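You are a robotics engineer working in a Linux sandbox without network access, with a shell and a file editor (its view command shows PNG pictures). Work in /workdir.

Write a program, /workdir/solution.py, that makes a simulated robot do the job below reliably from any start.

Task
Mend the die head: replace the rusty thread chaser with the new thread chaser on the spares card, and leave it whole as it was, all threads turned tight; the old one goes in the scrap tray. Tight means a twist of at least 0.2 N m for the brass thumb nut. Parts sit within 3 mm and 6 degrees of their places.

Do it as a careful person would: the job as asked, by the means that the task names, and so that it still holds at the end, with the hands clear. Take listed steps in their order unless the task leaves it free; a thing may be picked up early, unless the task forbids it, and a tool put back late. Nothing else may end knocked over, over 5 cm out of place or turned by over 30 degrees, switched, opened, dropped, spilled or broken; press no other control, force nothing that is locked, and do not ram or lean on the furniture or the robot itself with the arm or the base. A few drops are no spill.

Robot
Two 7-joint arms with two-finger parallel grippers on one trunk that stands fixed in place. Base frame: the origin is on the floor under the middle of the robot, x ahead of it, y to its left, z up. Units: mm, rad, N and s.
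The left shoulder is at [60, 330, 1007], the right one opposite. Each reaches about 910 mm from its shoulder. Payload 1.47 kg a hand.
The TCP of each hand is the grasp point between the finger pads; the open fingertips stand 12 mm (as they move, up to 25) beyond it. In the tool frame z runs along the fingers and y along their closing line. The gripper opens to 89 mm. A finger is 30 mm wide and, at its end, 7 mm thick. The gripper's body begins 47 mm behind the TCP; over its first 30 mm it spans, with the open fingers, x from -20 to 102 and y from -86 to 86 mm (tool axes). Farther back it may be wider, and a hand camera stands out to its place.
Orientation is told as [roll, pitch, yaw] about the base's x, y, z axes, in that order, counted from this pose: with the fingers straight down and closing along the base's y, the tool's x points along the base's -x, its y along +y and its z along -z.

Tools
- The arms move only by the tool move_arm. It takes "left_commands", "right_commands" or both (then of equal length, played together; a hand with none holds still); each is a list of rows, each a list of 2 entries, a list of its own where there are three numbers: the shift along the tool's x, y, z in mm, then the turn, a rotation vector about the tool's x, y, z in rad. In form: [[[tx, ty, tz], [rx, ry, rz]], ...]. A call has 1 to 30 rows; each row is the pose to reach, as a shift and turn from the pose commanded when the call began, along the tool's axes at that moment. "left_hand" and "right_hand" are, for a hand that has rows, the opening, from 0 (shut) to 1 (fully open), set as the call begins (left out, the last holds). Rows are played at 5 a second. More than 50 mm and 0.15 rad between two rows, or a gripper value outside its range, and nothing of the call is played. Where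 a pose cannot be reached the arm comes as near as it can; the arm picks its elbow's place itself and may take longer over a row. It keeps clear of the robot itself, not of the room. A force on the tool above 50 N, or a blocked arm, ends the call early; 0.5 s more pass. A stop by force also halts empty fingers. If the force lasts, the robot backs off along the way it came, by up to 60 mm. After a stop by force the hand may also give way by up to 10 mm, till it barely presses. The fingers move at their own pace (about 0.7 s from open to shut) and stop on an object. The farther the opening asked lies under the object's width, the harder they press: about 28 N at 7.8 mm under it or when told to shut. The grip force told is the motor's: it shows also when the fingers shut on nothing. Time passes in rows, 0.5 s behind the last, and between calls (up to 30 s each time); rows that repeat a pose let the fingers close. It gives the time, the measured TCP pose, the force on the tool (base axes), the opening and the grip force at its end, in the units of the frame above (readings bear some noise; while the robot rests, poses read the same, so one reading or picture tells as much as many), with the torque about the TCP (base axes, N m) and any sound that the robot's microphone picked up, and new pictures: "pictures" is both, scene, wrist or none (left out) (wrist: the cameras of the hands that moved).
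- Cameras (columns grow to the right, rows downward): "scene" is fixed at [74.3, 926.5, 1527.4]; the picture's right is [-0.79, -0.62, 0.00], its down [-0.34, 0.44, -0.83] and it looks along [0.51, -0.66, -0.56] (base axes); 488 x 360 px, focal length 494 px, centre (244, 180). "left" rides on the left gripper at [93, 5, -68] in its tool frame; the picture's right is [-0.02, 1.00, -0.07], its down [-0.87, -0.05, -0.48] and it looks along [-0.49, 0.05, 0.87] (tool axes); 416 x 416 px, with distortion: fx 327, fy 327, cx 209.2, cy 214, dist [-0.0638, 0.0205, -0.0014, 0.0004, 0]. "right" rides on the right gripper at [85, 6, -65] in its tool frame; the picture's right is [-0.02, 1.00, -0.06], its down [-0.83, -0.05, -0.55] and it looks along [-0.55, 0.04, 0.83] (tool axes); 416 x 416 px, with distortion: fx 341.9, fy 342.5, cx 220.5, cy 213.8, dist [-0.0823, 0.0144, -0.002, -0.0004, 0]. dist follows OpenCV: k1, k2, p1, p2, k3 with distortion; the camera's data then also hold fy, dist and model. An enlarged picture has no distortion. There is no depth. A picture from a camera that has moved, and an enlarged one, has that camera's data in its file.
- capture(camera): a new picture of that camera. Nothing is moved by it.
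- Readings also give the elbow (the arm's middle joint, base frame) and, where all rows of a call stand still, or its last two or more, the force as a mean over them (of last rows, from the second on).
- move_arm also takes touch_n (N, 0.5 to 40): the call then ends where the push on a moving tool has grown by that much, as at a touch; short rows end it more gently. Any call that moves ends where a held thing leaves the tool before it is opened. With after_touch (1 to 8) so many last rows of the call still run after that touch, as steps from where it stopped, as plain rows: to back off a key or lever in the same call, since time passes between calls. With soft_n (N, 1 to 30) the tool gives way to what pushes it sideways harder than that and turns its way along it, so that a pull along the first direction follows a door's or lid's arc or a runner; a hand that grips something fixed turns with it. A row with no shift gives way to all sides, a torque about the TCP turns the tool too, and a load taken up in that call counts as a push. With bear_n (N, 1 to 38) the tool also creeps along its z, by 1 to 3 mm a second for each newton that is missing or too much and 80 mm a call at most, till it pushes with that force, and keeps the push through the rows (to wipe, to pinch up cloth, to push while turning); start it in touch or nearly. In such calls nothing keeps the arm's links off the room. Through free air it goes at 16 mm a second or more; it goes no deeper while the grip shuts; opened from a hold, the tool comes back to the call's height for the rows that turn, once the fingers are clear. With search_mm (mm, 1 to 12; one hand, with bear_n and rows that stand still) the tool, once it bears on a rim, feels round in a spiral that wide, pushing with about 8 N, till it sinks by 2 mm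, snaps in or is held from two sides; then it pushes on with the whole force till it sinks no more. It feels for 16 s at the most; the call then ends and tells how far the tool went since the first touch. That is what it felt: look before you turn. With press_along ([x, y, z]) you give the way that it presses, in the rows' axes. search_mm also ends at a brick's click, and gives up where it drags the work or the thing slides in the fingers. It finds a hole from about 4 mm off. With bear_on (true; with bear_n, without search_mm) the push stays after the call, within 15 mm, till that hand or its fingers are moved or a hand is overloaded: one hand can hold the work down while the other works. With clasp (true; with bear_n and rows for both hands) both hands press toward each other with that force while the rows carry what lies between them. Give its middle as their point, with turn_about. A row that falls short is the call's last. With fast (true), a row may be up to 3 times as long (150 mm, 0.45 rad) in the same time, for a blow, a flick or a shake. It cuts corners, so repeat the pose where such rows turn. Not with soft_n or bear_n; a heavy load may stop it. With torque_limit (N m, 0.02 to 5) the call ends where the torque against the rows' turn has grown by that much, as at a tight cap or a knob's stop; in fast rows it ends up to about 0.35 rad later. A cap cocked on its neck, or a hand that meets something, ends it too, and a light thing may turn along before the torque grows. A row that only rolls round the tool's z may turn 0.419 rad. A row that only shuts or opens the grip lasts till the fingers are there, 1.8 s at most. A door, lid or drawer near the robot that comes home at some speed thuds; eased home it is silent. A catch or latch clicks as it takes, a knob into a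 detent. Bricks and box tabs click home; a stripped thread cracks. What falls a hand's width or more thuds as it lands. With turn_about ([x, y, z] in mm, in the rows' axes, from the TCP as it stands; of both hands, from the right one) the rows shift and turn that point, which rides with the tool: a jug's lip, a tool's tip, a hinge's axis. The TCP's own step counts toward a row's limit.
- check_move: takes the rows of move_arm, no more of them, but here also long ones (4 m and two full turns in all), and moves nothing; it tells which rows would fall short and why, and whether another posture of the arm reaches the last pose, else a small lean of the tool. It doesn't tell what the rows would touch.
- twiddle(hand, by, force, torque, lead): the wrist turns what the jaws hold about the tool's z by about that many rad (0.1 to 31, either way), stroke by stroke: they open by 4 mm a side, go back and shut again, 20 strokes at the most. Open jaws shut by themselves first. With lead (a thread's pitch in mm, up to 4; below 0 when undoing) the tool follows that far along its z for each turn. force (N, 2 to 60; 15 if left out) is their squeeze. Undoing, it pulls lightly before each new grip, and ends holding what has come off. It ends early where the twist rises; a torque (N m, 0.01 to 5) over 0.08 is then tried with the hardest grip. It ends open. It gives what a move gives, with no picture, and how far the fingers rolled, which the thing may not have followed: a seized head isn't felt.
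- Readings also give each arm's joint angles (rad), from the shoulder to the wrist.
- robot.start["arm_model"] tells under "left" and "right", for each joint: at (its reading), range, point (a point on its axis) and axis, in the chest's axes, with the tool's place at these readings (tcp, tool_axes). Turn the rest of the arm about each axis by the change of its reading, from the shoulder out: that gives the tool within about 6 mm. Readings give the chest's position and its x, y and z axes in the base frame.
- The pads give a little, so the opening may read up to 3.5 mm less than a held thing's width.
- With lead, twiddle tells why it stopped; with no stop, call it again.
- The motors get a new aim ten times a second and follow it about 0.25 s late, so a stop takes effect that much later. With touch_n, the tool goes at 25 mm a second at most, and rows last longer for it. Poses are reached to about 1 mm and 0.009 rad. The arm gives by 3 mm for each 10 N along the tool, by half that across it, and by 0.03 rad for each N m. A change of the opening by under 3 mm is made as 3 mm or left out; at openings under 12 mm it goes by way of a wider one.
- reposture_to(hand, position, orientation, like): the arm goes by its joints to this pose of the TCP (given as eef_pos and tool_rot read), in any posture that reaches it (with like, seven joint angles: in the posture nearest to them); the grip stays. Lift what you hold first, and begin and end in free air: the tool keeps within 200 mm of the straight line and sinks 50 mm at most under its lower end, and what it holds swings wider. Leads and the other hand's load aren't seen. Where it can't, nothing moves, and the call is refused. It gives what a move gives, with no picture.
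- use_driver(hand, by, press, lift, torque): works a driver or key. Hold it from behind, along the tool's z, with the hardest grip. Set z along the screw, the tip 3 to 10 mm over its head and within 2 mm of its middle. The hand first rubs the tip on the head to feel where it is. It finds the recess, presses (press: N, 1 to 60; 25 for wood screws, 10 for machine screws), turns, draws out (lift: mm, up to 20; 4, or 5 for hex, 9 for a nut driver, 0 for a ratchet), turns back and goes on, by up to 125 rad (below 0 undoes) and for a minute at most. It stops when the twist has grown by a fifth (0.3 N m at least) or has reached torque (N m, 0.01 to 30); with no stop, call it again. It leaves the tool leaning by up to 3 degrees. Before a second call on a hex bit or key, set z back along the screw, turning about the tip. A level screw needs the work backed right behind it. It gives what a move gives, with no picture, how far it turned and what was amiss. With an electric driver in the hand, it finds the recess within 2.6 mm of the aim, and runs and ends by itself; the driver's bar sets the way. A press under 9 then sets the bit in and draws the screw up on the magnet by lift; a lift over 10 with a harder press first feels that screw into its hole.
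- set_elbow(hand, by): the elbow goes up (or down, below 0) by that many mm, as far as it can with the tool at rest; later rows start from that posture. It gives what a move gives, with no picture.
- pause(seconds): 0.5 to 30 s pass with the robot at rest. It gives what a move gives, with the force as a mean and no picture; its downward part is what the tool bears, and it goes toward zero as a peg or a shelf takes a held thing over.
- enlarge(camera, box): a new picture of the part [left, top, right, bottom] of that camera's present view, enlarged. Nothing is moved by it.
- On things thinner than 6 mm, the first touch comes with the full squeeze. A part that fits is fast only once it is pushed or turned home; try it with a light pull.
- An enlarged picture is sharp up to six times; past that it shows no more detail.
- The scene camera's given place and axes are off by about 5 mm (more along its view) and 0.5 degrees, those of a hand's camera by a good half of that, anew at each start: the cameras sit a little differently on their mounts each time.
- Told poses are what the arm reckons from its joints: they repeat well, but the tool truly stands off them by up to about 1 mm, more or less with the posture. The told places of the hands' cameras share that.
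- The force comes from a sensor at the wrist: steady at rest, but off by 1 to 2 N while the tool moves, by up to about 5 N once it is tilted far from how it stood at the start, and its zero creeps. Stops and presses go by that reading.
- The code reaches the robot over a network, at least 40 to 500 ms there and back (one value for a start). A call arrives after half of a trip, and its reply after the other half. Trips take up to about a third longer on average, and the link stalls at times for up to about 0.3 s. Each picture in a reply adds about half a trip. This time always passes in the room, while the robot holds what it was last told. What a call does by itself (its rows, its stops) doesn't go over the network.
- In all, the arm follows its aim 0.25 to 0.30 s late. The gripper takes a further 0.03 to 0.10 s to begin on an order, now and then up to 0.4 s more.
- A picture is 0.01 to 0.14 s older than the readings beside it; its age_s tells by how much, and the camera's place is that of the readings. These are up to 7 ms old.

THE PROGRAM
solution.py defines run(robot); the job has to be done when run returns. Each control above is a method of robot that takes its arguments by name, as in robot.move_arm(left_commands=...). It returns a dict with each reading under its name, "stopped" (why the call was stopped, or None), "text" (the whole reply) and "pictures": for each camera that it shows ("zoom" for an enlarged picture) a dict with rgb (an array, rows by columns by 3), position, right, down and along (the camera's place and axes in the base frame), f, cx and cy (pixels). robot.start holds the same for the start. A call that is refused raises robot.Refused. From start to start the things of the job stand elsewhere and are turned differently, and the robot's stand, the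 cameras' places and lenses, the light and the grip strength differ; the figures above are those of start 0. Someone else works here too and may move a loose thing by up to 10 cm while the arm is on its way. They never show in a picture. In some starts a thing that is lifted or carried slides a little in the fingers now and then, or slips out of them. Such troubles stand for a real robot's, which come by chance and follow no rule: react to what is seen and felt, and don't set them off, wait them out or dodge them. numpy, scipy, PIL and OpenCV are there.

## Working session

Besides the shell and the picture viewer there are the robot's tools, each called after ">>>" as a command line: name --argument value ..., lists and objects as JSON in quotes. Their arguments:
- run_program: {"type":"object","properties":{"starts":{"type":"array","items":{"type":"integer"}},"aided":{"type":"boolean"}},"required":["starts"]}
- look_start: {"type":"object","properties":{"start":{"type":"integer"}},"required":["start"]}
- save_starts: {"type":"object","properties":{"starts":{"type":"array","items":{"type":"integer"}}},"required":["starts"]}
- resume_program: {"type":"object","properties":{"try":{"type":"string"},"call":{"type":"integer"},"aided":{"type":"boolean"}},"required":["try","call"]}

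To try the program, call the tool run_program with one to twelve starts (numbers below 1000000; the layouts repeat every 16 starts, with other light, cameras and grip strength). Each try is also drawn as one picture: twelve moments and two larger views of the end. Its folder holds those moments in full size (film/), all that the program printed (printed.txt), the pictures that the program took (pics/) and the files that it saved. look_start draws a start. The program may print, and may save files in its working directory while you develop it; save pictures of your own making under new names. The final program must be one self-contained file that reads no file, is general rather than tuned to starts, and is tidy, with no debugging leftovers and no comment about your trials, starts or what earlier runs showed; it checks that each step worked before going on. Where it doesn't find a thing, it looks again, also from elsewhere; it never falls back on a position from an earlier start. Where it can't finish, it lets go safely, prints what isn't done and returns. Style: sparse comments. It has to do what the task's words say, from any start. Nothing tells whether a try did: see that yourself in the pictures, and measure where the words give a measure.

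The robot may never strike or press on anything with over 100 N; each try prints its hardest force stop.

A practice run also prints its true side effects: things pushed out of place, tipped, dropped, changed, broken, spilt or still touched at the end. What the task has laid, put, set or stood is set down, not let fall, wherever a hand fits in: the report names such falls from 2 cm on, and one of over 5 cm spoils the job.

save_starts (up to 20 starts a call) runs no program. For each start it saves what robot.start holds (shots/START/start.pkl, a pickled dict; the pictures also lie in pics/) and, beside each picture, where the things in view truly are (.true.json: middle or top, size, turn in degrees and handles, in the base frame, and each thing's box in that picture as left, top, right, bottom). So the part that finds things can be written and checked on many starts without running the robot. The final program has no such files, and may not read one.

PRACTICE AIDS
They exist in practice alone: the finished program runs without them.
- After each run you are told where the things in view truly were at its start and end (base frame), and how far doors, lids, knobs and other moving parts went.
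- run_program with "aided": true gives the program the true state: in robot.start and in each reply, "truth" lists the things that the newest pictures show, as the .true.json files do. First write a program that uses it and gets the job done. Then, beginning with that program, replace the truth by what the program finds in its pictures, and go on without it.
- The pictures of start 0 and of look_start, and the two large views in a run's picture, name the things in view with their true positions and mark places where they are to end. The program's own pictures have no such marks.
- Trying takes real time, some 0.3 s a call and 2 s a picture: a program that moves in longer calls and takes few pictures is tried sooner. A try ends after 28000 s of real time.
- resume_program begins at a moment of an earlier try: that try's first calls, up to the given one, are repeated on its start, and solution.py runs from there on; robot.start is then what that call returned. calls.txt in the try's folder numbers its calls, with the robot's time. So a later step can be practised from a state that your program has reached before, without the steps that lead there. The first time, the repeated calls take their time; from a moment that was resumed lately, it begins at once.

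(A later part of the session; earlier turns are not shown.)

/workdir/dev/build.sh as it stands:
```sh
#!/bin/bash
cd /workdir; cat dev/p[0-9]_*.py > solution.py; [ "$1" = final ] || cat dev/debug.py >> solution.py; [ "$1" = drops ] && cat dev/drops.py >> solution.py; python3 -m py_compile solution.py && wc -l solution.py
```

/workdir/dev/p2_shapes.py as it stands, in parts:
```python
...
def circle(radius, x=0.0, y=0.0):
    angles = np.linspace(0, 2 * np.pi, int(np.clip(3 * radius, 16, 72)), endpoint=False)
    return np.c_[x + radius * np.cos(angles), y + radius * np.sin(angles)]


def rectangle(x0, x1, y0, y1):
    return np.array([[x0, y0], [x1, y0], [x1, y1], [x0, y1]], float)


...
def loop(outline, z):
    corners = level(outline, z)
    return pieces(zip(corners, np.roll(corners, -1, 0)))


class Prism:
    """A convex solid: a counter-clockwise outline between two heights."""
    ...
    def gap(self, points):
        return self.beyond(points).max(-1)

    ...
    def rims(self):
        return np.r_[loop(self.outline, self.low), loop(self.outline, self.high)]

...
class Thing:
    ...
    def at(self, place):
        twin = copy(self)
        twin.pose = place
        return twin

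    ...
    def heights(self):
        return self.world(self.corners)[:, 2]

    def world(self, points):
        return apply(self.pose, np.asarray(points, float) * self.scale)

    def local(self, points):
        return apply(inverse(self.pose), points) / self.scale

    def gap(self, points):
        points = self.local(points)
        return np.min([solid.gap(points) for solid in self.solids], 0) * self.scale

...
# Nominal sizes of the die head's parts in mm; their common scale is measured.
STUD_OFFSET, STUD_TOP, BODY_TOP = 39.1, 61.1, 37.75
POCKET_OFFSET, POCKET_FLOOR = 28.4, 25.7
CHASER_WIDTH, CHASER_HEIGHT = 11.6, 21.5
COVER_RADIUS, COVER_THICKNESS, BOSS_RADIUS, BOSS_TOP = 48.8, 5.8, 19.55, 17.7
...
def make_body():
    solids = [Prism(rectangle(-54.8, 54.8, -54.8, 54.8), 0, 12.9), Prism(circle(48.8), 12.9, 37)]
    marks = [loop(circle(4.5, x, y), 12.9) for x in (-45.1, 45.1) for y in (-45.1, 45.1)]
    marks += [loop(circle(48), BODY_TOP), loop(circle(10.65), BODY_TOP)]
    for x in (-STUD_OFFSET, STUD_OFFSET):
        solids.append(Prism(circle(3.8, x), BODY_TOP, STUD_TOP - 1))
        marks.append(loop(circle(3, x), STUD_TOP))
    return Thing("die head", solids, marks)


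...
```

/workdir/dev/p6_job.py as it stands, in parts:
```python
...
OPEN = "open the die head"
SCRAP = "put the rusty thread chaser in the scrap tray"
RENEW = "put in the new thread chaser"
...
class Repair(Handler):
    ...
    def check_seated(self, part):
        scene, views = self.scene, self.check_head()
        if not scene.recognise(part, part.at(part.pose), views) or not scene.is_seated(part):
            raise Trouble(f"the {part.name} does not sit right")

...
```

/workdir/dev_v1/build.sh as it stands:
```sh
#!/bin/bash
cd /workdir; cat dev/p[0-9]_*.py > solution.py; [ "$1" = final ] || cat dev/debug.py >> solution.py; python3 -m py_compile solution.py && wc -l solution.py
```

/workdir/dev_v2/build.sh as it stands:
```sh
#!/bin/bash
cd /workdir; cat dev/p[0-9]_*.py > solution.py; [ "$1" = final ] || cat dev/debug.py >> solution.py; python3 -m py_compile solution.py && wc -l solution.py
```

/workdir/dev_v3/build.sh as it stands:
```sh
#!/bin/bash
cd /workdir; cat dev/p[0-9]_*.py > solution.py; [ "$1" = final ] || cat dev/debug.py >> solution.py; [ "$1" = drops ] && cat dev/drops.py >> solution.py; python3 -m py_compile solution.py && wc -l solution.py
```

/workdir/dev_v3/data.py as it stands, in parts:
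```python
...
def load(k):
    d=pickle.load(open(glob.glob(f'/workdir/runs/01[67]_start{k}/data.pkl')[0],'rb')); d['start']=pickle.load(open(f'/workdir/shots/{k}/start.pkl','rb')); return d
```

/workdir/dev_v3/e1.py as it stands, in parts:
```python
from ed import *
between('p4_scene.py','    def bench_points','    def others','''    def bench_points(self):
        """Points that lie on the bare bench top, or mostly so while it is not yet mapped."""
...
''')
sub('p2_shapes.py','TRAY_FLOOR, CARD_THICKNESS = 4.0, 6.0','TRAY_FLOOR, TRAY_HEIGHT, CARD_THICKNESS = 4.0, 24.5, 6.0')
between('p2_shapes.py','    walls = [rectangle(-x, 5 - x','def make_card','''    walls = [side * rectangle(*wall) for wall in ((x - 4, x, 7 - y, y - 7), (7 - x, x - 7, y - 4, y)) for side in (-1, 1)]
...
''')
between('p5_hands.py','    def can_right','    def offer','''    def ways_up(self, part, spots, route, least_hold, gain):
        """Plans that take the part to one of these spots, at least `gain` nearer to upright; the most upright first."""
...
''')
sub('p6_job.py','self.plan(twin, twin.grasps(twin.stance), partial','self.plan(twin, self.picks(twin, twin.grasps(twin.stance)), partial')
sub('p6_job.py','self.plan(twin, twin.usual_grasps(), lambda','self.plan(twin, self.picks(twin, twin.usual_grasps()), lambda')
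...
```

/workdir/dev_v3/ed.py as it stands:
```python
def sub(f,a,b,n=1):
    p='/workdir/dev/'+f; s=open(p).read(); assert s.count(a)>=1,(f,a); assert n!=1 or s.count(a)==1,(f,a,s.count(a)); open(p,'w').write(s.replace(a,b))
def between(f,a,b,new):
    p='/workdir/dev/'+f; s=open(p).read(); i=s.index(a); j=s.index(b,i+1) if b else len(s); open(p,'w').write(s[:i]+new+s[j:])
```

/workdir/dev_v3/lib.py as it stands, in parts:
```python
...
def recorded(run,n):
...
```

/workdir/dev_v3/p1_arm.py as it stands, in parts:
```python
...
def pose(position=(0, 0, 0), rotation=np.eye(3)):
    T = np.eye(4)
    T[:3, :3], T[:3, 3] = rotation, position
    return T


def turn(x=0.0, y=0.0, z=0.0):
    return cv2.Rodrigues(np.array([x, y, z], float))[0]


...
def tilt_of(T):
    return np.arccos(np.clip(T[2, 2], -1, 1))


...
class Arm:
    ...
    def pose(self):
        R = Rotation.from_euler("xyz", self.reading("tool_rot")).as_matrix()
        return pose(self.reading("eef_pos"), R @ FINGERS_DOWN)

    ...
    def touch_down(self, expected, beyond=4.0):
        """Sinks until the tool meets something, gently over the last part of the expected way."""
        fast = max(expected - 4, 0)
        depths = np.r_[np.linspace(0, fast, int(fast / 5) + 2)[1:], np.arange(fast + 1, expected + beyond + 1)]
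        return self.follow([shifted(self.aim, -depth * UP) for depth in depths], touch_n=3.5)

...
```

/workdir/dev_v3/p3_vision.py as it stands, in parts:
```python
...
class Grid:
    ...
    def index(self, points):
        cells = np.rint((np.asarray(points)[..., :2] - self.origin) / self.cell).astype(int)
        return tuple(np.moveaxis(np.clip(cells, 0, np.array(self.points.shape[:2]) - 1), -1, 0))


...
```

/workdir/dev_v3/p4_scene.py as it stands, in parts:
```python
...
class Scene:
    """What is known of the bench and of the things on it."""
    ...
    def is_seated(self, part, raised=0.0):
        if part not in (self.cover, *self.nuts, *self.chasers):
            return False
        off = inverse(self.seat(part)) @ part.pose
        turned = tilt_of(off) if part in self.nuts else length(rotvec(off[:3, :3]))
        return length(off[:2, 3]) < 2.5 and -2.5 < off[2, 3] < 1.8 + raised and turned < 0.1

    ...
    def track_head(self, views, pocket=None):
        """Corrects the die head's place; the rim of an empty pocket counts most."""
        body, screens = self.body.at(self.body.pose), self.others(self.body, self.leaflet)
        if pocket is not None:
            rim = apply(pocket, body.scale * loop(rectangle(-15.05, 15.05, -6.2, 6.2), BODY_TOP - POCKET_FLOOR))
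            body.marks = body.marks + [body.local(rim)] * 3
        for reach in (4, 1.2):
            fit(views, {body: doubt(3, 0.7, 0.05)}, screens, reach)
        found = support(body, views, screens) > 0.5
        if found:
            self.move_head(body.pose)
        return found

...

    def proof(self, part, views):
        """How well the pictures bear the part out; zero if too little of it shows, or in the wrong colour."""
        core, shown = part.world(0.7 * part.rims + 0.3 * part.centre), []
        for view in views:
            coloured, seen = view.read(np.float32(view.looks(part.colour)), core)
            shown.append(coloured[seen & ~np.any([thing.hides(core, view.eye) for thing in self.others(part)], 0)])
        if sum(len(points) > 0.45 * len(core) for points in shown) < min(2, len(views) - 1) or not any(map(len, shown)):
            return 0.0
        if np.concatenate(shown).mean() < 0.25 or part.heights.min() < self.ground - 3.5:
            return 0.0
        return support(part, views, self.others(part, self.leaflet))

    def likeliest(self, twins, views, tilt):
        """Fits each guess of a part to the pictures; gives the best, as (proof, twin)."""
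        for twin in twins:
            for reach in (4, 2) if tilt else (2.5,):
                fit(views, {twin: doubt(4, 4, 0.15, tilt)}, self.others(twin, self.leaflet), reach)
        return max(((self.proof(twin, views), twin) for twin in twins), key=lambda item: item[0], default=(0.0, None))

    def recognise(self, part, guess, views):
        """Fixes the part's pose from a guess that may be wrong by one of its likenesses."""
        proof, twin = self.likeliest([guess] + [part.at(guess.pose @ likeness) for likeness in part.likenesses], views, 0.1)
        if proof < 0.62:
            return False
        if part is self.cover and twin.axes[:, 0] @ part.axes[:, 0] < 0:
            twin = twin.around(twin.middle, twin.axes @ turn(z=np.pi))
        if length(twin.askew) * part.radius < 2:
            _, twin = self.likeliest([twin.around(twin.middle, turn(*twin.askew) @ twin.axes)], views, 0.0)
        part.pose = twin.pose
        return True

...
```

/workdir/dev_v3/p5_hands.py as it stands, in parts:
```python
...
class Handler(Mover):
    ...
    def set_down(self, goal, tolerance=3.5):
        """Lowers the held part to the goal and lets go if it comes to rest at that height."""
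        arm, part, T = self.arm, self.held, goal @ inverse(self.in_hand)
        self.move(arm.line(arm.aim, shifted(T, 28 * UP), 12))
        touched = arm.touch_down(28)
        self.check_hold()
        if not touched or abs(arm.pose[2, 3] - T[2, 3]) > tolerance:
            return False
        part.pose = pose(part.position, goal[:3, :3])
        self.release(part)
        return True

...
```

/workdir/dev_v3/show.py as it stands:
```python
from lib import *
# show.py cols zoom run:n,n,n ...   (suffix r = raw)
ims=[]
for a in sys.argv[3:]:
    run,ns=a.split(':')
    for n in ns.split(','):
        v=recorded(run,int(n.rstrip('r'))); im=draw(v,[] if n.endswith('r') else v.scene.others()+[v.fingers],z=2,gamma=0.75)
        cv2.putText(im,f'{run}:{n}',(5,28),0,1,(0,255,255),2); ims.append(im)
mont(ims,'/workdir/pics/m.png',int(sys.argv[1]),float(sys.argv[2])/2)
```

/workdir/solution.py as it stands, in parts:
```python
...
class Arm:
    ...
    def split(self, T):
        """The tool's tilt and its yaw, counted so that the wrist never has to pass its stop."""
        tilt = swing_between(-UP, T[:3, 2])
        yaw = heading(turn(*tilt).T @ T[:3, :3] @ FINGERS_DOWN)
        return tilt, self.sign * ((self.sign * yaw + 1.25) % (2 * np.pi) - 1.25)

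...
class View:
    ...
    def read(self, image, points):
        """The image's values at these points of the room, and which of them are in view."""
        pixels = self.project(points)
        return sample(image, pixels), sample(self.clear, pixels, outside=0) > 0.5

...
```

```bash
cd /workdir/dev && export OMP_NUM_THREADS=1; f() { sed -E 's/ +/ /g; s/thread chaser/ch/g; s/thumb //g' | cut -c1-150; }; grep -n "did not reach" -B22 ../runs/026_start101/log.txt | head -23 | f; echo; sed -n '650,676p' ../runs/026_start100/log.txt | grep -v "die head" | f; echo; grep -n "met something" -B12 ../runs/026_start100/log.txt | head -13 | f; grep -E "check_seated|recognise thumb" -A1 ../runs/026_start103/log.txt | tail -4 | f
```

```text
468- 678 r 3 [705.6 -24.9 826.0 y-141.0 t165.6] e [-0.5 1.2 1.4] F [ 0.4 -0.5 -0.3] M 0.05 w 15.2 j [-0. 1. 0.7] {'touch_n': 5} 
469- 679 r 3 [706.2 -25.5 825.0 y-141.5 t165.7] e [-0.1 1.1 0.9] F [ 0.1 -0.7 -0.4] M 0.04 w 15.2 j [-0. 1. 0.7] {'touch_n': 5} 
470- 682 r 8 [706.3 -25.2 810.2 y-141.5 t165.7] e [0.4 0.5 0.5] F [ 0.3 -0.6 -0.4] M 0.05 w 15.2 j [-0. 1. 0.7] {'touch_n': 5} 
471- 683 r 1 [706.4 -25.2 810.2 y-141.5 t165.6] e [0.5 0.5 0.5] F [ 0.4 -0.6 -0.4] M 0.05 w 11.2 j [-0. 1. 0.7] 
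472- > take rusty ch@[707.2 -24.7 770.1 y38.8 t0.0]
473- look 35
474- 686 r 5 [706.0 -25.4 827.2 y-141.5 t165.7] e [ 0.1 0.3 -0.5] F [ 0.3 -0.5 -0.9] M 0.04 w 11.2 j [-0. 1. 0.7] {'touch_n': 25} 
475- < fetch [632.4 162.8 750.6 y38.8 t0.0] cpu 0.7
476- > carry [632.4 162.8 750.6 y38.8 t0.0]
477- 687 r 2 [706.3 -25.5 854.4 y-141.5 t165.7] e [ 0.4 0.2 -0.2] F [ 0.2 -0.6 -1. ] M 0.04 w 11.2 j [-0. 0.9 0.7] 
478- 691 r 16 [631.7 163.2 816.1 y-141.5 t165.6] e [-0. 0.9 0.5] F [ 0.2 -0.7 -0.9] M 0.04 w 11.2 j [0.4 1.1 0.6] 
479- look 36
480- > check_slide
481- look 37
482- support rusty ch@[632.9 163.2 776.1 y38.5 t0.2] s0.949 (v37) 0.87
483- support rusty ch@[632.1 162.5 774.7 y38.5 t1.2] s0.949 (v37) 0.94
484- support rusty ch@[632.0 162.5 774.6 y38.5 t1.2] s0.949 (v37) 0.94
485- support rusty ch@[633.3 163.5 771.7 y38.5 t1.6] s0.949 (v37) 0.73
486- > set_down [632.4 162.8 750.6 y38.8 t0.0] 7
487- 694 r 1 [633.6 163.5 820.6 y-141.5 t166.6] e [0.4 0. 0.3] F [ 0.3 -0.3 -0.6] M 0.03 w 11.2 j [0.4 1.1 0.6] 
488- 698 r 13 [634.2 164.4 790.3 y-141.5 t166.6] e [1. 0.9 2. ] F [ 0. -0.2 1. ] M 0.03 w 11.2 j [0.4 1.2 0.6] {'touch_n': 3.5} 
489- < set_down False cpu 0.0
490: !! scrap Trouble("the rusty ch did not reach the tray's floor")

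 < fetch [606.0 -27.6 768.5 y-129.5 t0.0] cpu 0.3
 > offer new ch@[698.8 -163.3 760.8 y-108.0 t0.9] 37.75
 > carry [606.0 -27.6 768.5 y-129.5 t0.0]
 612 r 1 [698.4 -163.0 809.6 y-108.0 t179.7] e [-0.4 -0.5 -0.5] F [-0.6 -0.2 -1. ] M 0.0 w 11.6 j [-0.3 1.1 0.9] 
 615 r 13 [607.0 -27.6 851.3 y-129.4 t179.9] e [ 0.5 -0.5 -0.7] F [-0.5 -0.3 -0.6] M 0.01 w 11.6 j [-0.1 0.9 0.9] 
 look 65
 > check_slide
 look 66
 support new ch@[606.7 -27.9 813.9 y-129.5 t1.0] s0.997 (v66) 0.90
 support new ch@[607.1 -27.4 814.4 y-129.5 t1.2] s0.997 (v66) 0.92
 support new ch@[607.0 -27.5 814.2 y-129.5 t1.2] s0.997 (v66) 0.92
 support new ch@[607.4 -27.0 811.7 y-129.5 t4.3] s0.997 (v66) 0.78
 > track_head (v65) [606.0 -27.6 768.5 y-129.5 t0.0]
 < track_head True cpu 0.3
 618 r 5 [606.6 -26.7 826.5 y-129.9 t179.9] e [ 0.5 0.3 -0.4] F [-0.4 -0.1 -0.6] M 0.0 w 11.6 j [-0.1 0.9 0.9] 
 look 67
 > check_slide
 look 68
 support new ch@[606.2 -27.2 789.2 y-130.0 t1.0] s0.997 (v68) 0.90
 support new ch@[606.4 -27.0 789.4 y-130.0 t1.1] s0.997 (v68) 0.91
 support new ch@[606.3 -27.1 789.3 y-130.0 t1.0] s0.997 (v68) 0.91
 support new ch@[605.9 -27.6 789.8 y-130.0 t12.2] s0.997 (v68) 0.87
 > track_head (v65,v67) [605.6 -27.6 767.7 y-129.6 t0.0]
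 < track_head True cpu 0.4
 620 r 2 [606.3 -27.4 820.7 y-129.9 t179.9] e [ 0.3 -0.4 -0.2] F [-0.1 0. -0.6] M 0.0 w 11.6 j [-0.1 0.9 0.9] 

265- < ways_up <generator object Handler.ways_up at 0x7f1a5b767100> cpu 0.0
266- > pick nut@[666.5 73.5 750.8 y-179.8 t67.6] (left,G[-21.7 -1.6 0.4 y-175.7 t108.0]w15.6h2.4,[664.5 101.4 749.9 y-70.8 t67.6])
267- > reach_for nut@[666.5 73.5 750.8 y-179.8 t67.6] left G[-21.7 -1.6 0.4 y-175.7 t108.0]w15.6h2.4
268- 263 l 4 [559.9 339.9 999.6 y17.4 t179.8] e [-0.1 -0.1 -0.4] F [-0.3 0.2 0.8] M 0.0 w 79.6 j [-1.3 0.8 1.7] 
269- 266 l 9 [677.8 75.6 874.1 y11.2 t175.6] e [-1. -0.4 -0.6] F [-0.1 -0.1 0.3] M 0.02 w 35.6 j [-0.1 1.1 1.1] 
270- look 27
271- support nut@[666.4 73.4 751.1 y-179.8 t67.6] s0.997 (v27) 0.95
272- 268 l 7 [674.7 75.2 805.7 y11.2 t175.7] e [0.6 0.2 0.3] F [-0.1 0.2 0. ] M 0.0 w 23.6 j [-0.2 1.2 1.1] 
273- look 28
274- support nut@[666.3 73.4 750.9 y-179.4 t67.6] s0.997 (v28) 0.95
275- 270 l 4 [674.5 75.0 805.1 y11.7 t175.7] e [ 0.5 -0. -0.1] F [0. 0.1 0.3] M 0.0 w 23.6 j [-0.2 1.2 1.1] {'touch_n': 5} 
276- 273 l 13 [674.2 74.7 778.0 y11.7 t175.6] e [0. 0. 0.] F [-0.7 1.5 0.8] M -0.04 w 23.6 j [-0.1 1.3 1.1] {'touch_n': 5} row 11 (left hand): the for
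277: !! reach_for Trouble('the fingers met something beside the nut')
 > check_head
--
 > recognise nut@[658.9 -77.5 789.8 y-0.3 t0.0] nut@[658.9 -77.5 789.8 y-0.3 t0.0] (v97,v98)
 support nut@[659.5 -76.7 789.5 y-1.4 t0.7] s1.000 (v97,v98) 0.95
```

```bash
cd /workdir/dev && export OMP_NUM_THREADS=1 && python3 - <<'E'
from ed import *
sub('p2_shapes.py','POCKET_OFFSET, POCKET_FLOOR = 28.4, 25.7\n','POCKET_OFFSET, POCKET_FLOOR, BORE_RADIUS = 28.4, 25.7, 10.65\nPOCKET = rectangle(-15.05, 15.05, -6.2, 6.2)\n')
sub('p2_shapes.py','loop(circle(10.65), BODY_TOP)','loop(circle(BORE_RADIUS), BODY_TOP)')
sub('p4_scene.py','loop(rectangle(-15.05, 15.05, -6.2, 6.2), BODY_TOP','loop(POCKET, BODY_TOP')
sub('p4_scene.py','''    def proof(self, part, views):
        """How well the pictures bear the part out; zero if too little of it shows, or in the wrong colour."""
''','''    def overlap(self, part):
        """How deep the part would lie in the bench or in the die head's metal."""
        points = part.world(part.rims)
        across, along = np.sort(abs(self.body.local(points) @ turn(z=np.pi / 4))[:, :2]).T
        off_pocket = (np.c_[abs(along - POCKET_OFFSET), across] - POCKET.max(0)).max(1)
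        in_metal = np.min([-self.body.gap(points), off_pocket, np.hypot(along, across) - BORE_RADIUS], 0)
        return max(in_metal.max(), self.ground - part.heights.min())

    def proof(self, part, views):
        """How well the pictures bear the part out; zero if it cannot lie so, or shows too little, or in the wrong colour."""
''')
sub('p4_scene.py','or part.heights.min() < self.ground - 3.5:','or self.overlap(part) > 3.3:')
sub('p4_scene.py','''    def recognise(self, part, guess, views):''','''    def recognise(self, part, guess, views, tilt=0.1):''')
sub('p4_scene.py','''for likeness in part.likenesses], views, 0.1)''','''for likeness in part.likenesses], views, tilt)''')
sub('p6_job.py','part.at(part.pose), views) or','part.at(part.pose), views, tilt=0.02) or')
sub('p5_hands.py','arm.touch_down(28)','arm.touch_down(28, beyond=9)')
E
cat > t_b.py <<'E'
from lib import *
for run,ns in (('026_start100',(69,70)),('026_start106',(46,47))):
    V=[recorded(run,n) for n in ns]; sc=V[-1].scene; p=sc.spare
    i=[c.colour for c in sc.chasers].index('rust'); sc.chasers[i]=p; sc.mounted=list(sc.chasers); sc.track_head(V)
    tw=[p.at(p.pose@l) for l in [pose()]+p.likenesses]; sc.likeliest(tw,V,0.02)
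    print([(round(sc.overlap(t),1),round(sc.proof(t,V),2)) for t in tw]); print(sc.recognise(p,p.at(p.pose),V,0.02),sc.is_seated(p))
E
python3 t_b.py | sed 's/np.float64//g'
```

```text
[((-0.2), (0.77)), ((1.9), 0.0), ((1.9), 0.0), ((1.2), (0.7)), ((1.9), 0.0), ((0.2), 0.0), ((1.5), (0.73))]
True True
[((-0.3), (0.81)), ((1.9), 0.0), ((2.1), 0.0), ((-0.3), (0.69)), ((1.9), 0.0), ((0.7), 0.0), ((1.5), (0.82))]
True False
```

```bash
cd /workdir/dev && export OMP_NUM_THREADS=1 && python3 - <<'E'
from ed import *
between('p4_scene.py','    def overlap','    def proof','''    def can_lie(self, part):
        """Whether the part, as it is posed, keeps out of the bench and of the die head's metal."""
        points = self.body.local(part.world(part.solids[0].rims[:, 0]))
        across, along = np.sort(abs(points @ turn(z=np.pi / 4))[:, :2]).T
        off_pocket = (np.c_[abs(along - POCKET_OFFSET), across] - POCKET.max(0)).max(1)
        in_metal = np.min([-self.body.solids[1].gap(points), off_pocket, np.hypot(along, across) - BORE_RADIUS], 0)
        return in_metal.max() < 2.1 and part.heights.min() > self.ground - 3.5

''')
sub('p4_scene.py','or self.overlap(part) > 3.3:','or not self.can_lie(part):')
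sub('t_b.py','round(sc.overlap(t),1)','bool(sc.can_lie(t))')
E
python3 t_b.py | sed 's/np.float64//g'; cat > t_c.py <<'E'
from lib import *
import re
# replay all recorded discover results: can_lie must hold
bad=0;tot=0
for run in sorted(os.listdir('/workdir/runs')):
    if run<'023' or not os.path.exists(f'/workdir/runs/{run}/views.pkl'): continue
    R=pickle.load(open(f'/workdir/runs/{run}/views.pkl','rb')); sc=Scene(); seen=set()
    for n,r in enumerate(R):
        for t,P in zip([sc.body]+sc.parts,r['poses']): t.pose=P; t.scale=r['scale']
        for i,p in enumerate(sc.parts):
            if p.pose is not None and p.pose.tobytes() not in seen and n>13:
                seen.add(p.pose.tobytes()); tot+=1
                if not sc.can_lie(p): print(run,n,i,sc.body.local(p.position),round(tilt_of(p.pose),2),r['held'])
print(tot)
E
python3 t_c.py
```

```text
[(True, (0.77)), (True, 0.0), (True, 0.0), (True, (0.7)), (True, 0.0), (True, 0.0), (True, (0.73))]
True True
[(True, (0.81)), (True, 0.0), (True, 0.0), (True, (0.69)), (True, 0.0), (True, 0.0), (True, (0.82))]
True False
026_start100 71 7 [-22.94  17.24  24.87] 0.18 None
026_start100 73 7 [-22.94  17.24  24.87] 0.18 None
026_start106 48 7 [ 16.67 -17.41  25.72] 0.0 None
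026_start106 50 7 [ 16.67 -17.41  25.72] 0.0 None
3361
```

```bash
cd /workdir/dev && export OMP_NUM_THREADS=1 && python3 - <<'E'
from ed import *
between('p4_scene.py','    def can_lie','    def proof','''    def can_lie(self, part):
        """Whether the part is above the bench, and what is lower than the die head's top is in a pocket, in the bore or outside."""
        points = self.body.local(part.world(part.corners))
        across, along = np.sort(abs(points[points[:, 2] < BODY_TOP - 4] @ turn(z=np.pi / 4))[:, :2]).T
        radius = np.hypot(along, across)
        overlaps = np.c_[abs(along - POCKET_OFFSET), across] - POCKET.max(0), radius - BORE_RADIUS, BODY_RADIUS - radius
        return any(np.all(overlap < 2.5) for overlap in overlaps) and part.heights.min() > self.ground - 3.5

''')
sub('p2_shapes.py','STUD_OFFSET, STUD_TOP, BODY_TOP = 39.1, 61.1, 37.75','STUD_OFFSET, STUD_TOP, BODY_TOP, BODY_RADIUS = 39.1, 61.1, 37.75, 48.8')
sub('p2_shapes.py','Prism(circle(48.8), 12.9, 37)','Prism(circle(BODY_RADIUS), 12.9, 37)')
E
python3 t_b.py | sed 's/np.float64//g'; python3 t_c.py; python3 show.py 2 0.8 026_start103:97r,98r
```

```text
[(True, (0.77)), (False, 0.0), (False, 0.0), (True, (0.7)), (False, 0.0), (False, 0.0), (False, 0.0)]
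True True
[(True, (0.81)), (False, 0.0), (False, 0.0), (True, (0.69)), (False, 0.0), (False, 0.0), (False, 0.0)]
True True
023_start10 125 0 [-0.39 -1.11 26.56] 0.1 None
023_start10 126 0 [ 1.55 -0.87 26.76] 0.1 None
023_start10 127 0 [ 1.55 -0.85 26.51] 0.1 None
026_start100 71 7 [-22.94  17.24  24.87] 0.18 None
026_start100 73 7 [-22.94  17.24  24.87] 0.18 None
026_start106 48 7 [ 16.67 -17.41  25.72] 0.0 None
026_start106 50 7 [ 16.67 -17.41  25.72] 0.0 None
3361
```

View /workdir/pics/m.png

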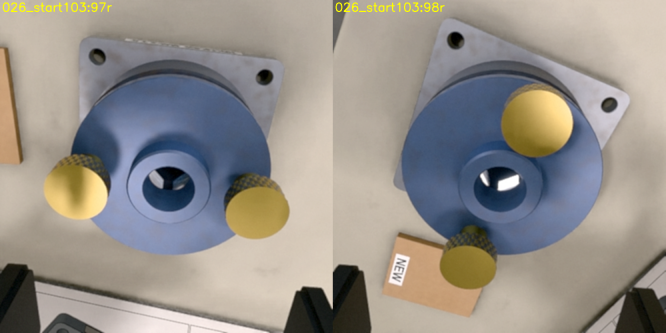

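```bash
cd /workdir/dev && ./build.sh final && cat > unused.py <<'E'
import ast,re,collections
s=open('/workdir/solution.py').read(); t=ast.parse(s)
words=collections.Counter()
for n in ast.walk(t):
    if isinstance(n,ast.Name) and isinstance(n.ctx,ast.Load): words[n.id]+=1
    if isinstance(n,ast.Attribute) and isinstance(n.ctx,ast.Load): words[n.attr]+=1
for n in ast.walk(t):
    if isinstance(n,(ast.FunctionDef,ast.ClassDef)) and not words[n.name]: print('def',n.name)
    if isinstance(n,ast.alias) and not words[n.asname or n.name]: print('import',n.name)
    if isinstance(n,ast.Attribute) and isinstance(n.ctx,ast.Store) and not words[n.attr]: print('attr',n.attr)
    if isinstance(n,ast.Name) and isinstance(n.ctx,ast.Store) and not words[n.id] and n.id!='_': print('name',n.id)
    if isinstance(n,ast.FunctionDef):
        loads={m.id for m in ast.walk(n) if isinstance(m,ast.Name) and isinstance(m.ctx,ast.Load)}
        for v in {m.id for m in ast.walk(n) if isinstance(m,ast.Name) and isinstance(m.ctx,ast.Store)}|{a.arg for a in n.args.args}:
            if v not in loads and v not in('_','self'): print('local',n.name,v)
print(sorted((len(l) for l in s.split('\n')),reverse=True)[:12], sum(len(l)>130 for l in s.split('\n')))
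E
python3 unused.py; ./build.sh
```

```text
1837 solution.py
def wrap
local edges eye
local is_free nut
[152, 141, 140, 139, 136, 136, 135, 134, 134, 134, 134, 134] 16
1897 solution.py
```

>>> run_program --starts '[108,109,110,111,112,113,114,115,116,117,118,119]'

```text
start 108: the program ran to its end; ended at 1015 s after 574 calls; force stops 0; side effects: none; picture: runs/027_start108/film.png
truly, at the start (base frame, mm): die head body middle [660.0, 27.0, 759.0], turned -124.0 degrees; thread chaser middle [631.0, -85.0, 741.0], turned -54.0 degrees; die head cover middle [660.0, 27.0, 783.0], turned -124.0 degrees; brass thumb nut middle [681.0, 58.0, 793.0], turned -177.0 degrees; brass thumb nut middle [640.0, -4.0, 794.0], turned 165.0 degrees; rusty thread chaser middle [656.0, 51.0, 765.0], turned 101.0 degrees; scrap tray top [607.0, 179.0, 734.0], turned -59.0 degrees; spares card middle [619.0, -159.0, 733.0], turned -95.0 degrees; scrap tray middle [607.0, 179.0, 742.0], turned -59.0 degrees
truly, at the end (base frame, mm): die head body middle [660.0, 27.0, 759.0], turned -124.0 degrees; die head cover middle [660.0, 27.0, 783.0], turned -124.0 degrees; brass thumb nut middle [681.0, 58.0, 792.0], turned 22.0 degrees; brass thumb nut middle [640.0, -4.0, 792.0], turned 115.0 degrees; rusty thread chaser middle [607.0, 179.0, 745.0], turned 11.0 degrees; scrap tray top [607.0, 179.0, 734.0], turned -59.0 degrees; scrap tray middle [607.0, 179.0, 742.0], turned -59.0 degrees; spares card middle [619.0, -159.0, 733.0], turned -95.0 degrees
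done: the die head is mended

start 109: the program ran to its end; ended at 1056 s after 555 calls; force stops 0; side effects: none; picture: runs/027_start109/film.png
truly, at the start (base frame, mm): die head body middle [713.0, -99.0, 770.0], turned -80.0 degrees; thread chaser middle [599.0, -160.0, 751.0], turned 148.0 degrees; thread chaser middle [693.0, -84.0, 775.0], turned 145.0 degrees; die head cover middle [714.0, -99.0, 794.0], turned -80.0 degrees; brass thumb nut middle [707.0, -62.0, 802.0], turned -80.0 degrees; brass thumb nut middle [720.0, -135.0, 803.0], turned 118.0 degrees; scrap tray top [687.0, 163.0, 745.0], turned -96.0 degrees; scrap tray middle [687.0, 163.0, 753.0], turned -96.0 degrees
truly, at the end (base frame, mm): die head body middle [713.0, -99.0, 770.0], turned -80.0 degrees; thread chaser middle [693.0, -85.0, 775.0], turned 145.0 degrees; die head cover middle [713.0, -99.0, 794.0], turned -80.0 degrees; brass thumb nut middle [707.0, -62.0, 802.0], turned 5.0 degrees; brass thumb nut middle [720.0, -136.0, 803.0], turned -18.0 degrees; rusty thread chaser middle [688.0, 162.0, 755.0], turned 55.0 degrees; scrap tray top [687.0, 163.0, 745.0], turned -96.0 degrees; spares card middle [710.0, -263.0, 744.0], turned -106.0 degrees; scrap tray middle [687.0, 163.0, 753.0], turned -96.0 degrees
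done: the die head is mended

start 110: the program ran to its end; ended at 1054 s after 554 calls; force stops 0; side effects: none; picture: runs/027_start110/film.png
truly, at the start (base frame, mm): die head body middle [660.0, -109.0, 766.0], turned -64.0 degrees; thread chaser middle [591.0, 9.0, 747.0], turned -125.0 degrees; thread chaser middle [637.0, -102.0, 771.0], turned 161.0 degrees; die head cover middle [660.0, -109.0, 790.0], turned -64.0 degrees; brass thumb nut middle [644.0, -76.0, 798.0], turned -64.0 degrees; brass thumb nut middle [677.0, -142.0, 800.0], turned 55.0 degrees; rusty thread chaser middle [653.0, -133.0, 771.0], turned -109.0 degrees; scrap tray top [684.0, 61.0, 741.0], turned -92.0 degrees; spares card middle [635.0, -341.0, 740.0], turned -42.0 degrees; scrap tray middle [684.0, 61.0, 749.0], turned -92.0 degrees
truly, at the end (base frame, mm): die head body middle [661.0, -109.0, 766.0], turned -64.0 degrees; thread chaser middle [653.0, -133.0, 771.0], turned -109.0 degrees; thread chaser middle [638.0, -102.0, 771.0], turned 161.0 degrees; die head cover middle [661.0, -109.0, 790.0], turned -65.0 degrees; brass thumb nut middle [644.0, -76.0, 798.0], turned 21.0 degrees; brass thumb nut middle [677.0, -143.0, 798.0], turned 20.0 degrees; rusty thread chaser middle [686.0, 62.0, 751.0], turned -139.0 degrees; scrap tray top [684.0, 61.0, 741.0], turned -92.0 degrees; spares card middle [635.0, -341.0, 740.0], turned -42.0 degrees
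mishap: the right arm fell short
done: the die head is mended

start 111: the program ran to its end; ended at 522 s after 112 calls; force stops 0; side effects: none; picture: runs/027_start111/film.png
truly, at the start (base frame, mm): die head body middle [626.0, 136.0, 760.0], turned -118.0 degrees; thread chaser middle [812.0, -104.0, 741.0], turned -145.0 degrees; die head cover middle [626.0, 136.0, 784.0], turned -118.0 degrees; brass thumb nut middle [643.0, 168.0, 793.0], turned 19.0 degrees; brass thumb nut middle [609.0, 103.0, 792.0], turned -118.0 degrees; scrap tray top [618.0, 353.0, 735.0], turned -95.0 degrees; spares card middle [665.0, -92.0, 734.0], turned -44.0 degrees; scrap tray middle [618.0, 353.0, 743.0], turned -95.0 degrees; leaflet middle [844.0, 157.0, 863.0], turned -97.0 degrees
truly, at the end (base frame, mm): die head body middle [626.0, 136.0, 760.0], turned -118.0 degrees; thread chaser middle [602.0, 128.0, 765.0], turned -163.0 degrees; die head cover middle [626.0, 136.0, 784.0], turned -118.0 degrees; brass thumb nut middle [643.0, 168.0, 793.0], turned 19.0 degrees; brass thumb nut middle [609.0, 103.0, 792.0], turned -118.0 degrees; scrap tray top [618.0, 353.0, 735.0], turned -95.0 degrees; scrap tray middle [618.0, 353.0, 743.0], turned -95.0 degrees
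stopped: the new thread chaser was not found
not done: open the die head, put the rusty thread chaser in the scrap tray, put in the new thread chaser, put the cover back, screw both thumb nuts tight

start 112: the program ran to its end; ended at 986 s after 562 calls; force stops 0; side effects: none; picture: runs/027_start112/film.png
truly, at the start (base frame, mm): die head body middle [675.0, 87.0, 768.0], turned -113.0 degrees; thread chaser middle [651.0, 77.0, 774.0], turned -158.0 degrees; thread chaser middle [719.0, -46.0, 749.0], turned -174.0 degrees; die head cover middle [676.0, 87.0, 794.0], turned -112.0 degrees; brass thumb nut middle [691.0, 123.0, 805.0], turned 144.0 degrees; brass thumb nut middle [660.0, 51.0, 802.0], turned -113.0 degrees; scrap tray top [601.0, 297.0, 742.0], turned 119.0 degrees; spares card middle [578.0, -103.0, 741.0], turned -126.0 degrees; scrap tray middle [601.0, 297.0, 750.0], turned 119.0 degrees
truly, at the end (base frame, mm): die head body middle [675.0, 87.0, 768.0], turned -113.0 degrees; die head cover middle [675.0, 87.0, 794.0], turned -113.0 degrees; brass thumb nut middle [690.0, 123.0, 802.0], turned -14.0 degrees; brass thumb nut middle [660.0, 51.0, 803.0], turned -141.0 degrees; rusty thread chaser middle [603.0, 297.0, 753.0], turned 23.0 degrees; scrap tray top [601.0, 297.0, 742.0], turned 119.0 degrees; scrap tray middle [601.0, 297.0, 750.0], turned 119.0 degrees
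done: the die head is mended

start 113: the program ran to its end; ended at 1439 s after 678 calls; force stops 0; side effects: none; picture: runs/027_start113/film.png
truly, at the start (base frame, mm): die head body middle [671.0, 36.0, 774.0], turned -124.0 degrees; thread chaser middle [646.0, 31.0, 780.0], turned -169.0 degrees; thread chaser middle [654.0, -231.0, 754.0], turned 71.0 degrees; die head cover middle [671.0, 36.0, 799.0], turned -124.0 degrees; brass thumb nut middle [693.0, 68.0, 808.0], turned -17.0 degrees; brass thumb nut middle [649.0, 4.0, 808.0], turned -33.0 degrees; scrap tray top [663.0, 190.0, 748.0], turned -106.0 degrees; spares card middle [609.0, -146.0, 747.0], turned -99.0 degrees; scrap tray middle [663.0, 190.0, 756.0], turned -106.0 degrees
truly, at the end (base frame, mm): die head body middle [671.0, 36.0, 774.0], turned -124.0 degrees; die head cover middle [671.0, 37.0, 799.0], turned -124.0 degrees; brass thumb nut middle [693.0, 68.0, 807.0], turned -34.0 degrees; brass thumb nut middle [649.0, 4.0, 808.0], turned -16.0 degrees; rusty thread chaser middle [667.0, 190.0, 758.0], turned -169.0 degrees; scrap tray top [663.0, 190.0, 748.0], turned -106.0 degrees; spares card middle [609.0, -146.0, 747.0], turned -99.0 degrees; scrap tray middle [663.0, 190.0, 756.0], turned -106.0 degrees
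mishap: the new thread chaser slipped out of the fingers
mishap: the new thread chaser slipped out of the fingers
mishap: something is in the way of the new thread chaser
done: the die head is mended

start 114: the program ran to its end; ended at 1245 s after 714 calls; force stops 0; side effects: none; picture: runs/027_start114/film.png
truly, at the start (base frame, mm): die head body middle [632.0, 94.0, 774.0], turned -80.0 degrees; thread chaser middle [617.0, 73.0, 780.0], turned -125.0 degrees; thread chaser middle [678.0, -129.0, 754.0], turned 64.0 degrees; thread chaser middle [610.0, 110.0, 780.0], turned 145.0 degrees; die head cover middle [632.0, 94.0, 800.0], turned -80.0 degrees; brass thumb nut middle [625.0, 134.0, 810.0], turned -101.0 degrees; brass thumb nut middle [639.0, 55.0, 812.0], turned -37.0 degrees; scrap tray top [603.0, 246.0, 747.0], turned -165.0 degrees; spares card middle [646.0, -58.0, 746.0], turned -86.0 degrees; scrap tray middle [603.0, 246.0, 755.0], turned -165.0 degrees
truly, at the end (base frame, mm): die head body middle [632.0, 94.0, 774.0], turned -80.0 degrees; thread chaser middle [610.0, 110.0, 780.0], turned 145.0 degrees; die head cover middle [631.0, 95.0, 800.0], turned -80.0 degrees; brass thumb nut middle [625.0, 134.0, 809.0], turned -66.0 degrees; rusty thread chaser middle [606.0, 246.0, 758.0], turned -156.0 degrees; scrap tray top [603.0, 246.0, 747.0], turned -165.0 degrees; scrap tray middle [603.0, 246.0, 755.0], turned -165.0 degrees
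mishap: the rusty thread chaser slipped out of the fingers
mishap: the rusty thread chaser slipped out of the fingers
mishap: the thumb nut slipped out of the fingers
done: the die head is mended

start 115: the program ran to its end; ended at 871 s after 494 calls; force stops 0; side effects: none; picture: runs/027_start115/film.png
truly, at the start (base frame, mm): die head body middle [666.0, 125.0, 778.0], turned -9.0 degrees; thread chaser middle [652.0, 145.0, 783.0], turned 126.0 degrees; thread chaser middle [588.0, -48.0, 759.0], turned 99.0 degrees; die head cover middle [666.0, 125.0, 802.0], turned -9.0 degrees; brass thumb nut middle [629.0, 131.0, 811.0], turned -49.0 degrees; brass thumb nut middle [703.0, 119.0, 810.0], turned 73.0 degrees; rusty thread chaser middle [646.0, 111.0, 783.0], turned -144.0 degrees; scrap tray top [625.0, 357.0, 753.0], turned -76.0 degrees; scrap tray middle [625.0, 357.0, 761.0], turned -76.0 degrees; spares card middle [696.0, -75.0, 752.0], turned -49.0 degrees
truly, at the end (base frame, mm): die head body middle [666.0, 125.0, 778.0], turned -9.0 degrees; thread chaser middle [652.0, 145.0, 783.0], turned 125.0 degrees; die head cover middle [666.0, 124.0, 802.0], turned -9.0 degrees; brass thumb nut middle [629.0, 131.0, 810.0], turned 95.0 degrees; brass thumb nut middle [703.0, 119.0, 810.0], turned -137.0 degrees; rusty thread chaser middle [624.0, 357.0, 763.0], turned -144.0 degrees; scrap tray top [625.0, 357.0, 753.0], turned -76.0 degrees; scrap tray middle [625.0, 357.0, 761.0], turned -76.0 degrees
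done: the die head is mended

start 116: the program ran to its end; ended at 899 s after 535 calls; force stops 0; side effects: none; picture: runs/027_start116/film.png
truly, at the start (base frame, mm): die head body middle [624.0, -6.0, 773.0], turned -85.0 degrees; thread chaser middle [700.0, -160.0, 753.0], turned -109.0 degrees; die head cover middle [624.0, -6.0, 798.0], turned -85.0 degrees; brass thumb nut middle [620.0, 33.0, 807.0], turned -85.0 degrees; brass thumb nut middle [627.0, -45.0, 807.0], turned -85.0 degrees; rusty thread chaser middle [607.0, -26.0, 779.0], turned -130.0 degrees; scrap tray top [677.0, 210.0, 747.0], turned 136.0 degrees; spares card middle [624.0, -125.0, 746.0], turned -101.0 degrees
truly, at the end (base frame, mm): die head body middle [623.0, -7.0, 773.0], turned -86.0 degrees; die head cover middle [623.0, -7.0, 798.0], turned -86.0 degrees; brass thumb nut middle [620.0, 32.0, 807.0], turned -80.0 degrees; brass thumb nut middle [626.0, -46.0, 807.0], turned 178.0 degrees; rusty thread chaser middle [679.0, 210.0, 757.0], turned -160.0 degrees; scrap tray top [677.0, 210.0, 747.0], turned 136.0 degrees; scrap tray middle [677.0, 210.0, 755.0], turned 136.0 degrees; spares card middle [624.0, -125.0, 746.0], turned -101.0 degrees
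mishap: the thumb nut missed its stud
done: the die head is mended

start 117: the program ran to its end; ended at 1372 s after 741 calls; force stops 0; side effects: none; picture: runs/027_start117/film.png
truly, at the start (base frame, mm): die head body middle [686.0, -42.0, 774.0], turned -96.0 degrees; thread chaser middle [667.0, -58.0, 780.0], turned -141.0 degrees; thread chaser middle [574.0, -56.0, 756.0], turned 53.0 degrees; thread chaser middle [671.0, -23.0, 780.0], turned 129.0 degrees; die head cover middle [686.0, -42.0, 798.0], turned -96.0 degrees; brass thumb nut middle [690.0, -5.0, 809.0], turned 108.0 degrees; brass thumb nut middle [682.0, -79.0, 808.0], turned -114.0 degrees; scrap tray top [629.0, 161.0, 750.0], turned -124.0 degrees; spares card middle [627.0, -214.0, 749.0], turned -98.0 degrees; scrap tray middle [629.0, 161.0, 758.0], turned -124.0 degrees
truly, at the end (base frame, mm): die head body middle [686.0, -42.0, 774.0], turned -96.0 degrees; thread chaser middle [706.0, -27.0, 780.0], turned 39.0 degrees; thread chaser middle [671.0, -23.0, 780.0], turned 128.0 degrees; die head cover middle [685.0, -42.0, 798.0], turned -96.0 degrees; brass thumb nut middle [690.0, -5.0, 807.0], turned -52.0 degrees; brass thumb nut middle [682.0, -79.0, 807.0], turned 36.0 degrees; rusty thread chaser middle [634.0, 165.0, 760.0], turned 39.0 degrees; scrap tray top [629.0, 161.0, 750.0], turned -124.0 degrees; spares card middle [627.0, -214.0, 749.0], turned -98.0 degrees; scrap tray middle [629.0, 161.0, 758.0], turned -124.0 degrees
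mishap: the cover slipped out of the fingers
mishap: the thumb nut is no longer under the hand
done: the die head is mended

start 118: the program ran to its end; ended at 979 s after 452 calls; force stops 0; side effects: none; picture: runs/027_start118/film.png
truly, at the start (base frame, mm): die head body middle [646.0, -127.0, 769.0], turned -68.0 degrees; thread chaser middle [562.0, -1.0, 749.0], turned -99.0 degrees; thread chaser middle [622.0, -117.0, 775.0], turned 157.0 degrees; die head cover middle [645.0, -127.0, 794.0], turned -69.0 degrees; brass thumb nut middle [631.0, -91.0, 804.0], turned -83.0 degrees; brass thumb nut middle [660.0, -164.0, 804.0], turned -127.0 degrees; scrap tray top [686.0, 94.0, 742.0], turned -117.0 degrees; spares card middle [661.0, -309.0, 742.0], turned -53.0 degrees; scrap tray middle [686.0, 94.0, 750.0], turned -117.0 degrees
truly, at the end (base frame, mm): die head body middle [646.0, -127.0, 769.0], turned -68.0 degrees; thread chaser middle [635.0, -151.0, 775.0], turned -113.0 degrees; thread chaser middle [670.0, -138.0, 775.0], turned -23.0 degrees; thread chaser middle [614.0, 21.0, 756.0], turned 102.0 degrees; thread chaser middle [622.0, -117.0, 775.0], turned 157.0 degrees; die head cover middle [568.0, -253.0, 747.0], turned -37.0 degrees; brass thumb nut middle [630.0, -30.0, 750.0], turned 82.0 degrees; brass thumb nut middle [651.0, -230.0, 750.0], turned 7.0 degrees; rusty thread chaser middle [692.0, 97.0, 753.0], turned 36.0 degrees; scrap tray top [686.0, 94.0, 742.0], turned -117.0 degrees; spares card middle [661.0, -309.0, 742.0], turned -53.0 degrees; scrap tray middle [686.0, 94.0, 750.0], turned -117.0 degrees
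mishap: the new thread chaser slipped out of the fingers
mishap: the fingers met something beside the new thread chaser
mishap: the fingers met something beside the new thread chaser
mishap: the fingers met something beside the new thread chaser
mishap: the fingers met something beside the new thread chaser
mishap: the fingers met something beside the new thread chaser
mishap: the fingers met something beside the new thread chaser
mishap: the fingers met something beside the new thread chaser
mishap: the fingers met something beside the new thread chaser
stopped: too many mishaps
not done: put the rusty thread chaser in the scrap tray, put in the new thread chaser, put the cover back, screw both thumb nuts tight

start 119: the program ran to its end; ended at 1176 s after 619 calls; force stops 0; side effects: none; picture: runs/027_start119/film.png
truly, at the start (base frame, mm): die head body middle [651.0, -39.0, 767.0], turned -78.0 degrees; thread chaser middle [693.0, -236.0, 748.0], turned -124.0 degrees; thread chaser middle [629.0, -25.0, 773.0], turned 147.0 degrees; die head cover middle [651.0, -39.0, 793.0], turned -78.0 degrees; brass thumb nut middle [643.0, -1.0, 804.0], turned 178.0 degrees; brass thumb nut middle [660.0, -77.0, 802.0], turned 35.0 degrees; scrap tray top [613.0, 252.0, 741.0], turned -109.0 degrees; spares card middle [673.0, -163.0, 740.0], turned -75.0 degrees; scrap tray middle [613.0, 252.0, 749.0], turned -109.0 degrees
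truly, at the end (base frame, mm): die head body middle [651.0, -39.0, 767.0], turned -78.0 degrees; thread chaser middle [629.0, -25.0, 773.0], turned 147.0 degrees; die head cover middle [651.0, -39.0, 793.0], turned -78.0 degrees; brass thumb nut middle [643.0, -1.0, 801.0], turned -67.0 degrees; rusty thread chaser middle [613.0, 253.0, 752.0], turned 27.0 degrees; scrap tray top [613.0, 252.0, 741.0], turned -109.0 degrees; scrap tray middle [613.0, 252.0, 749.0], turned -109.0 degrees; spares card middle [673.0, -163.0, 740.0], turned -75.0 degrees
mishap: the cover slipped out of the fingers
done: the die head is mended
```

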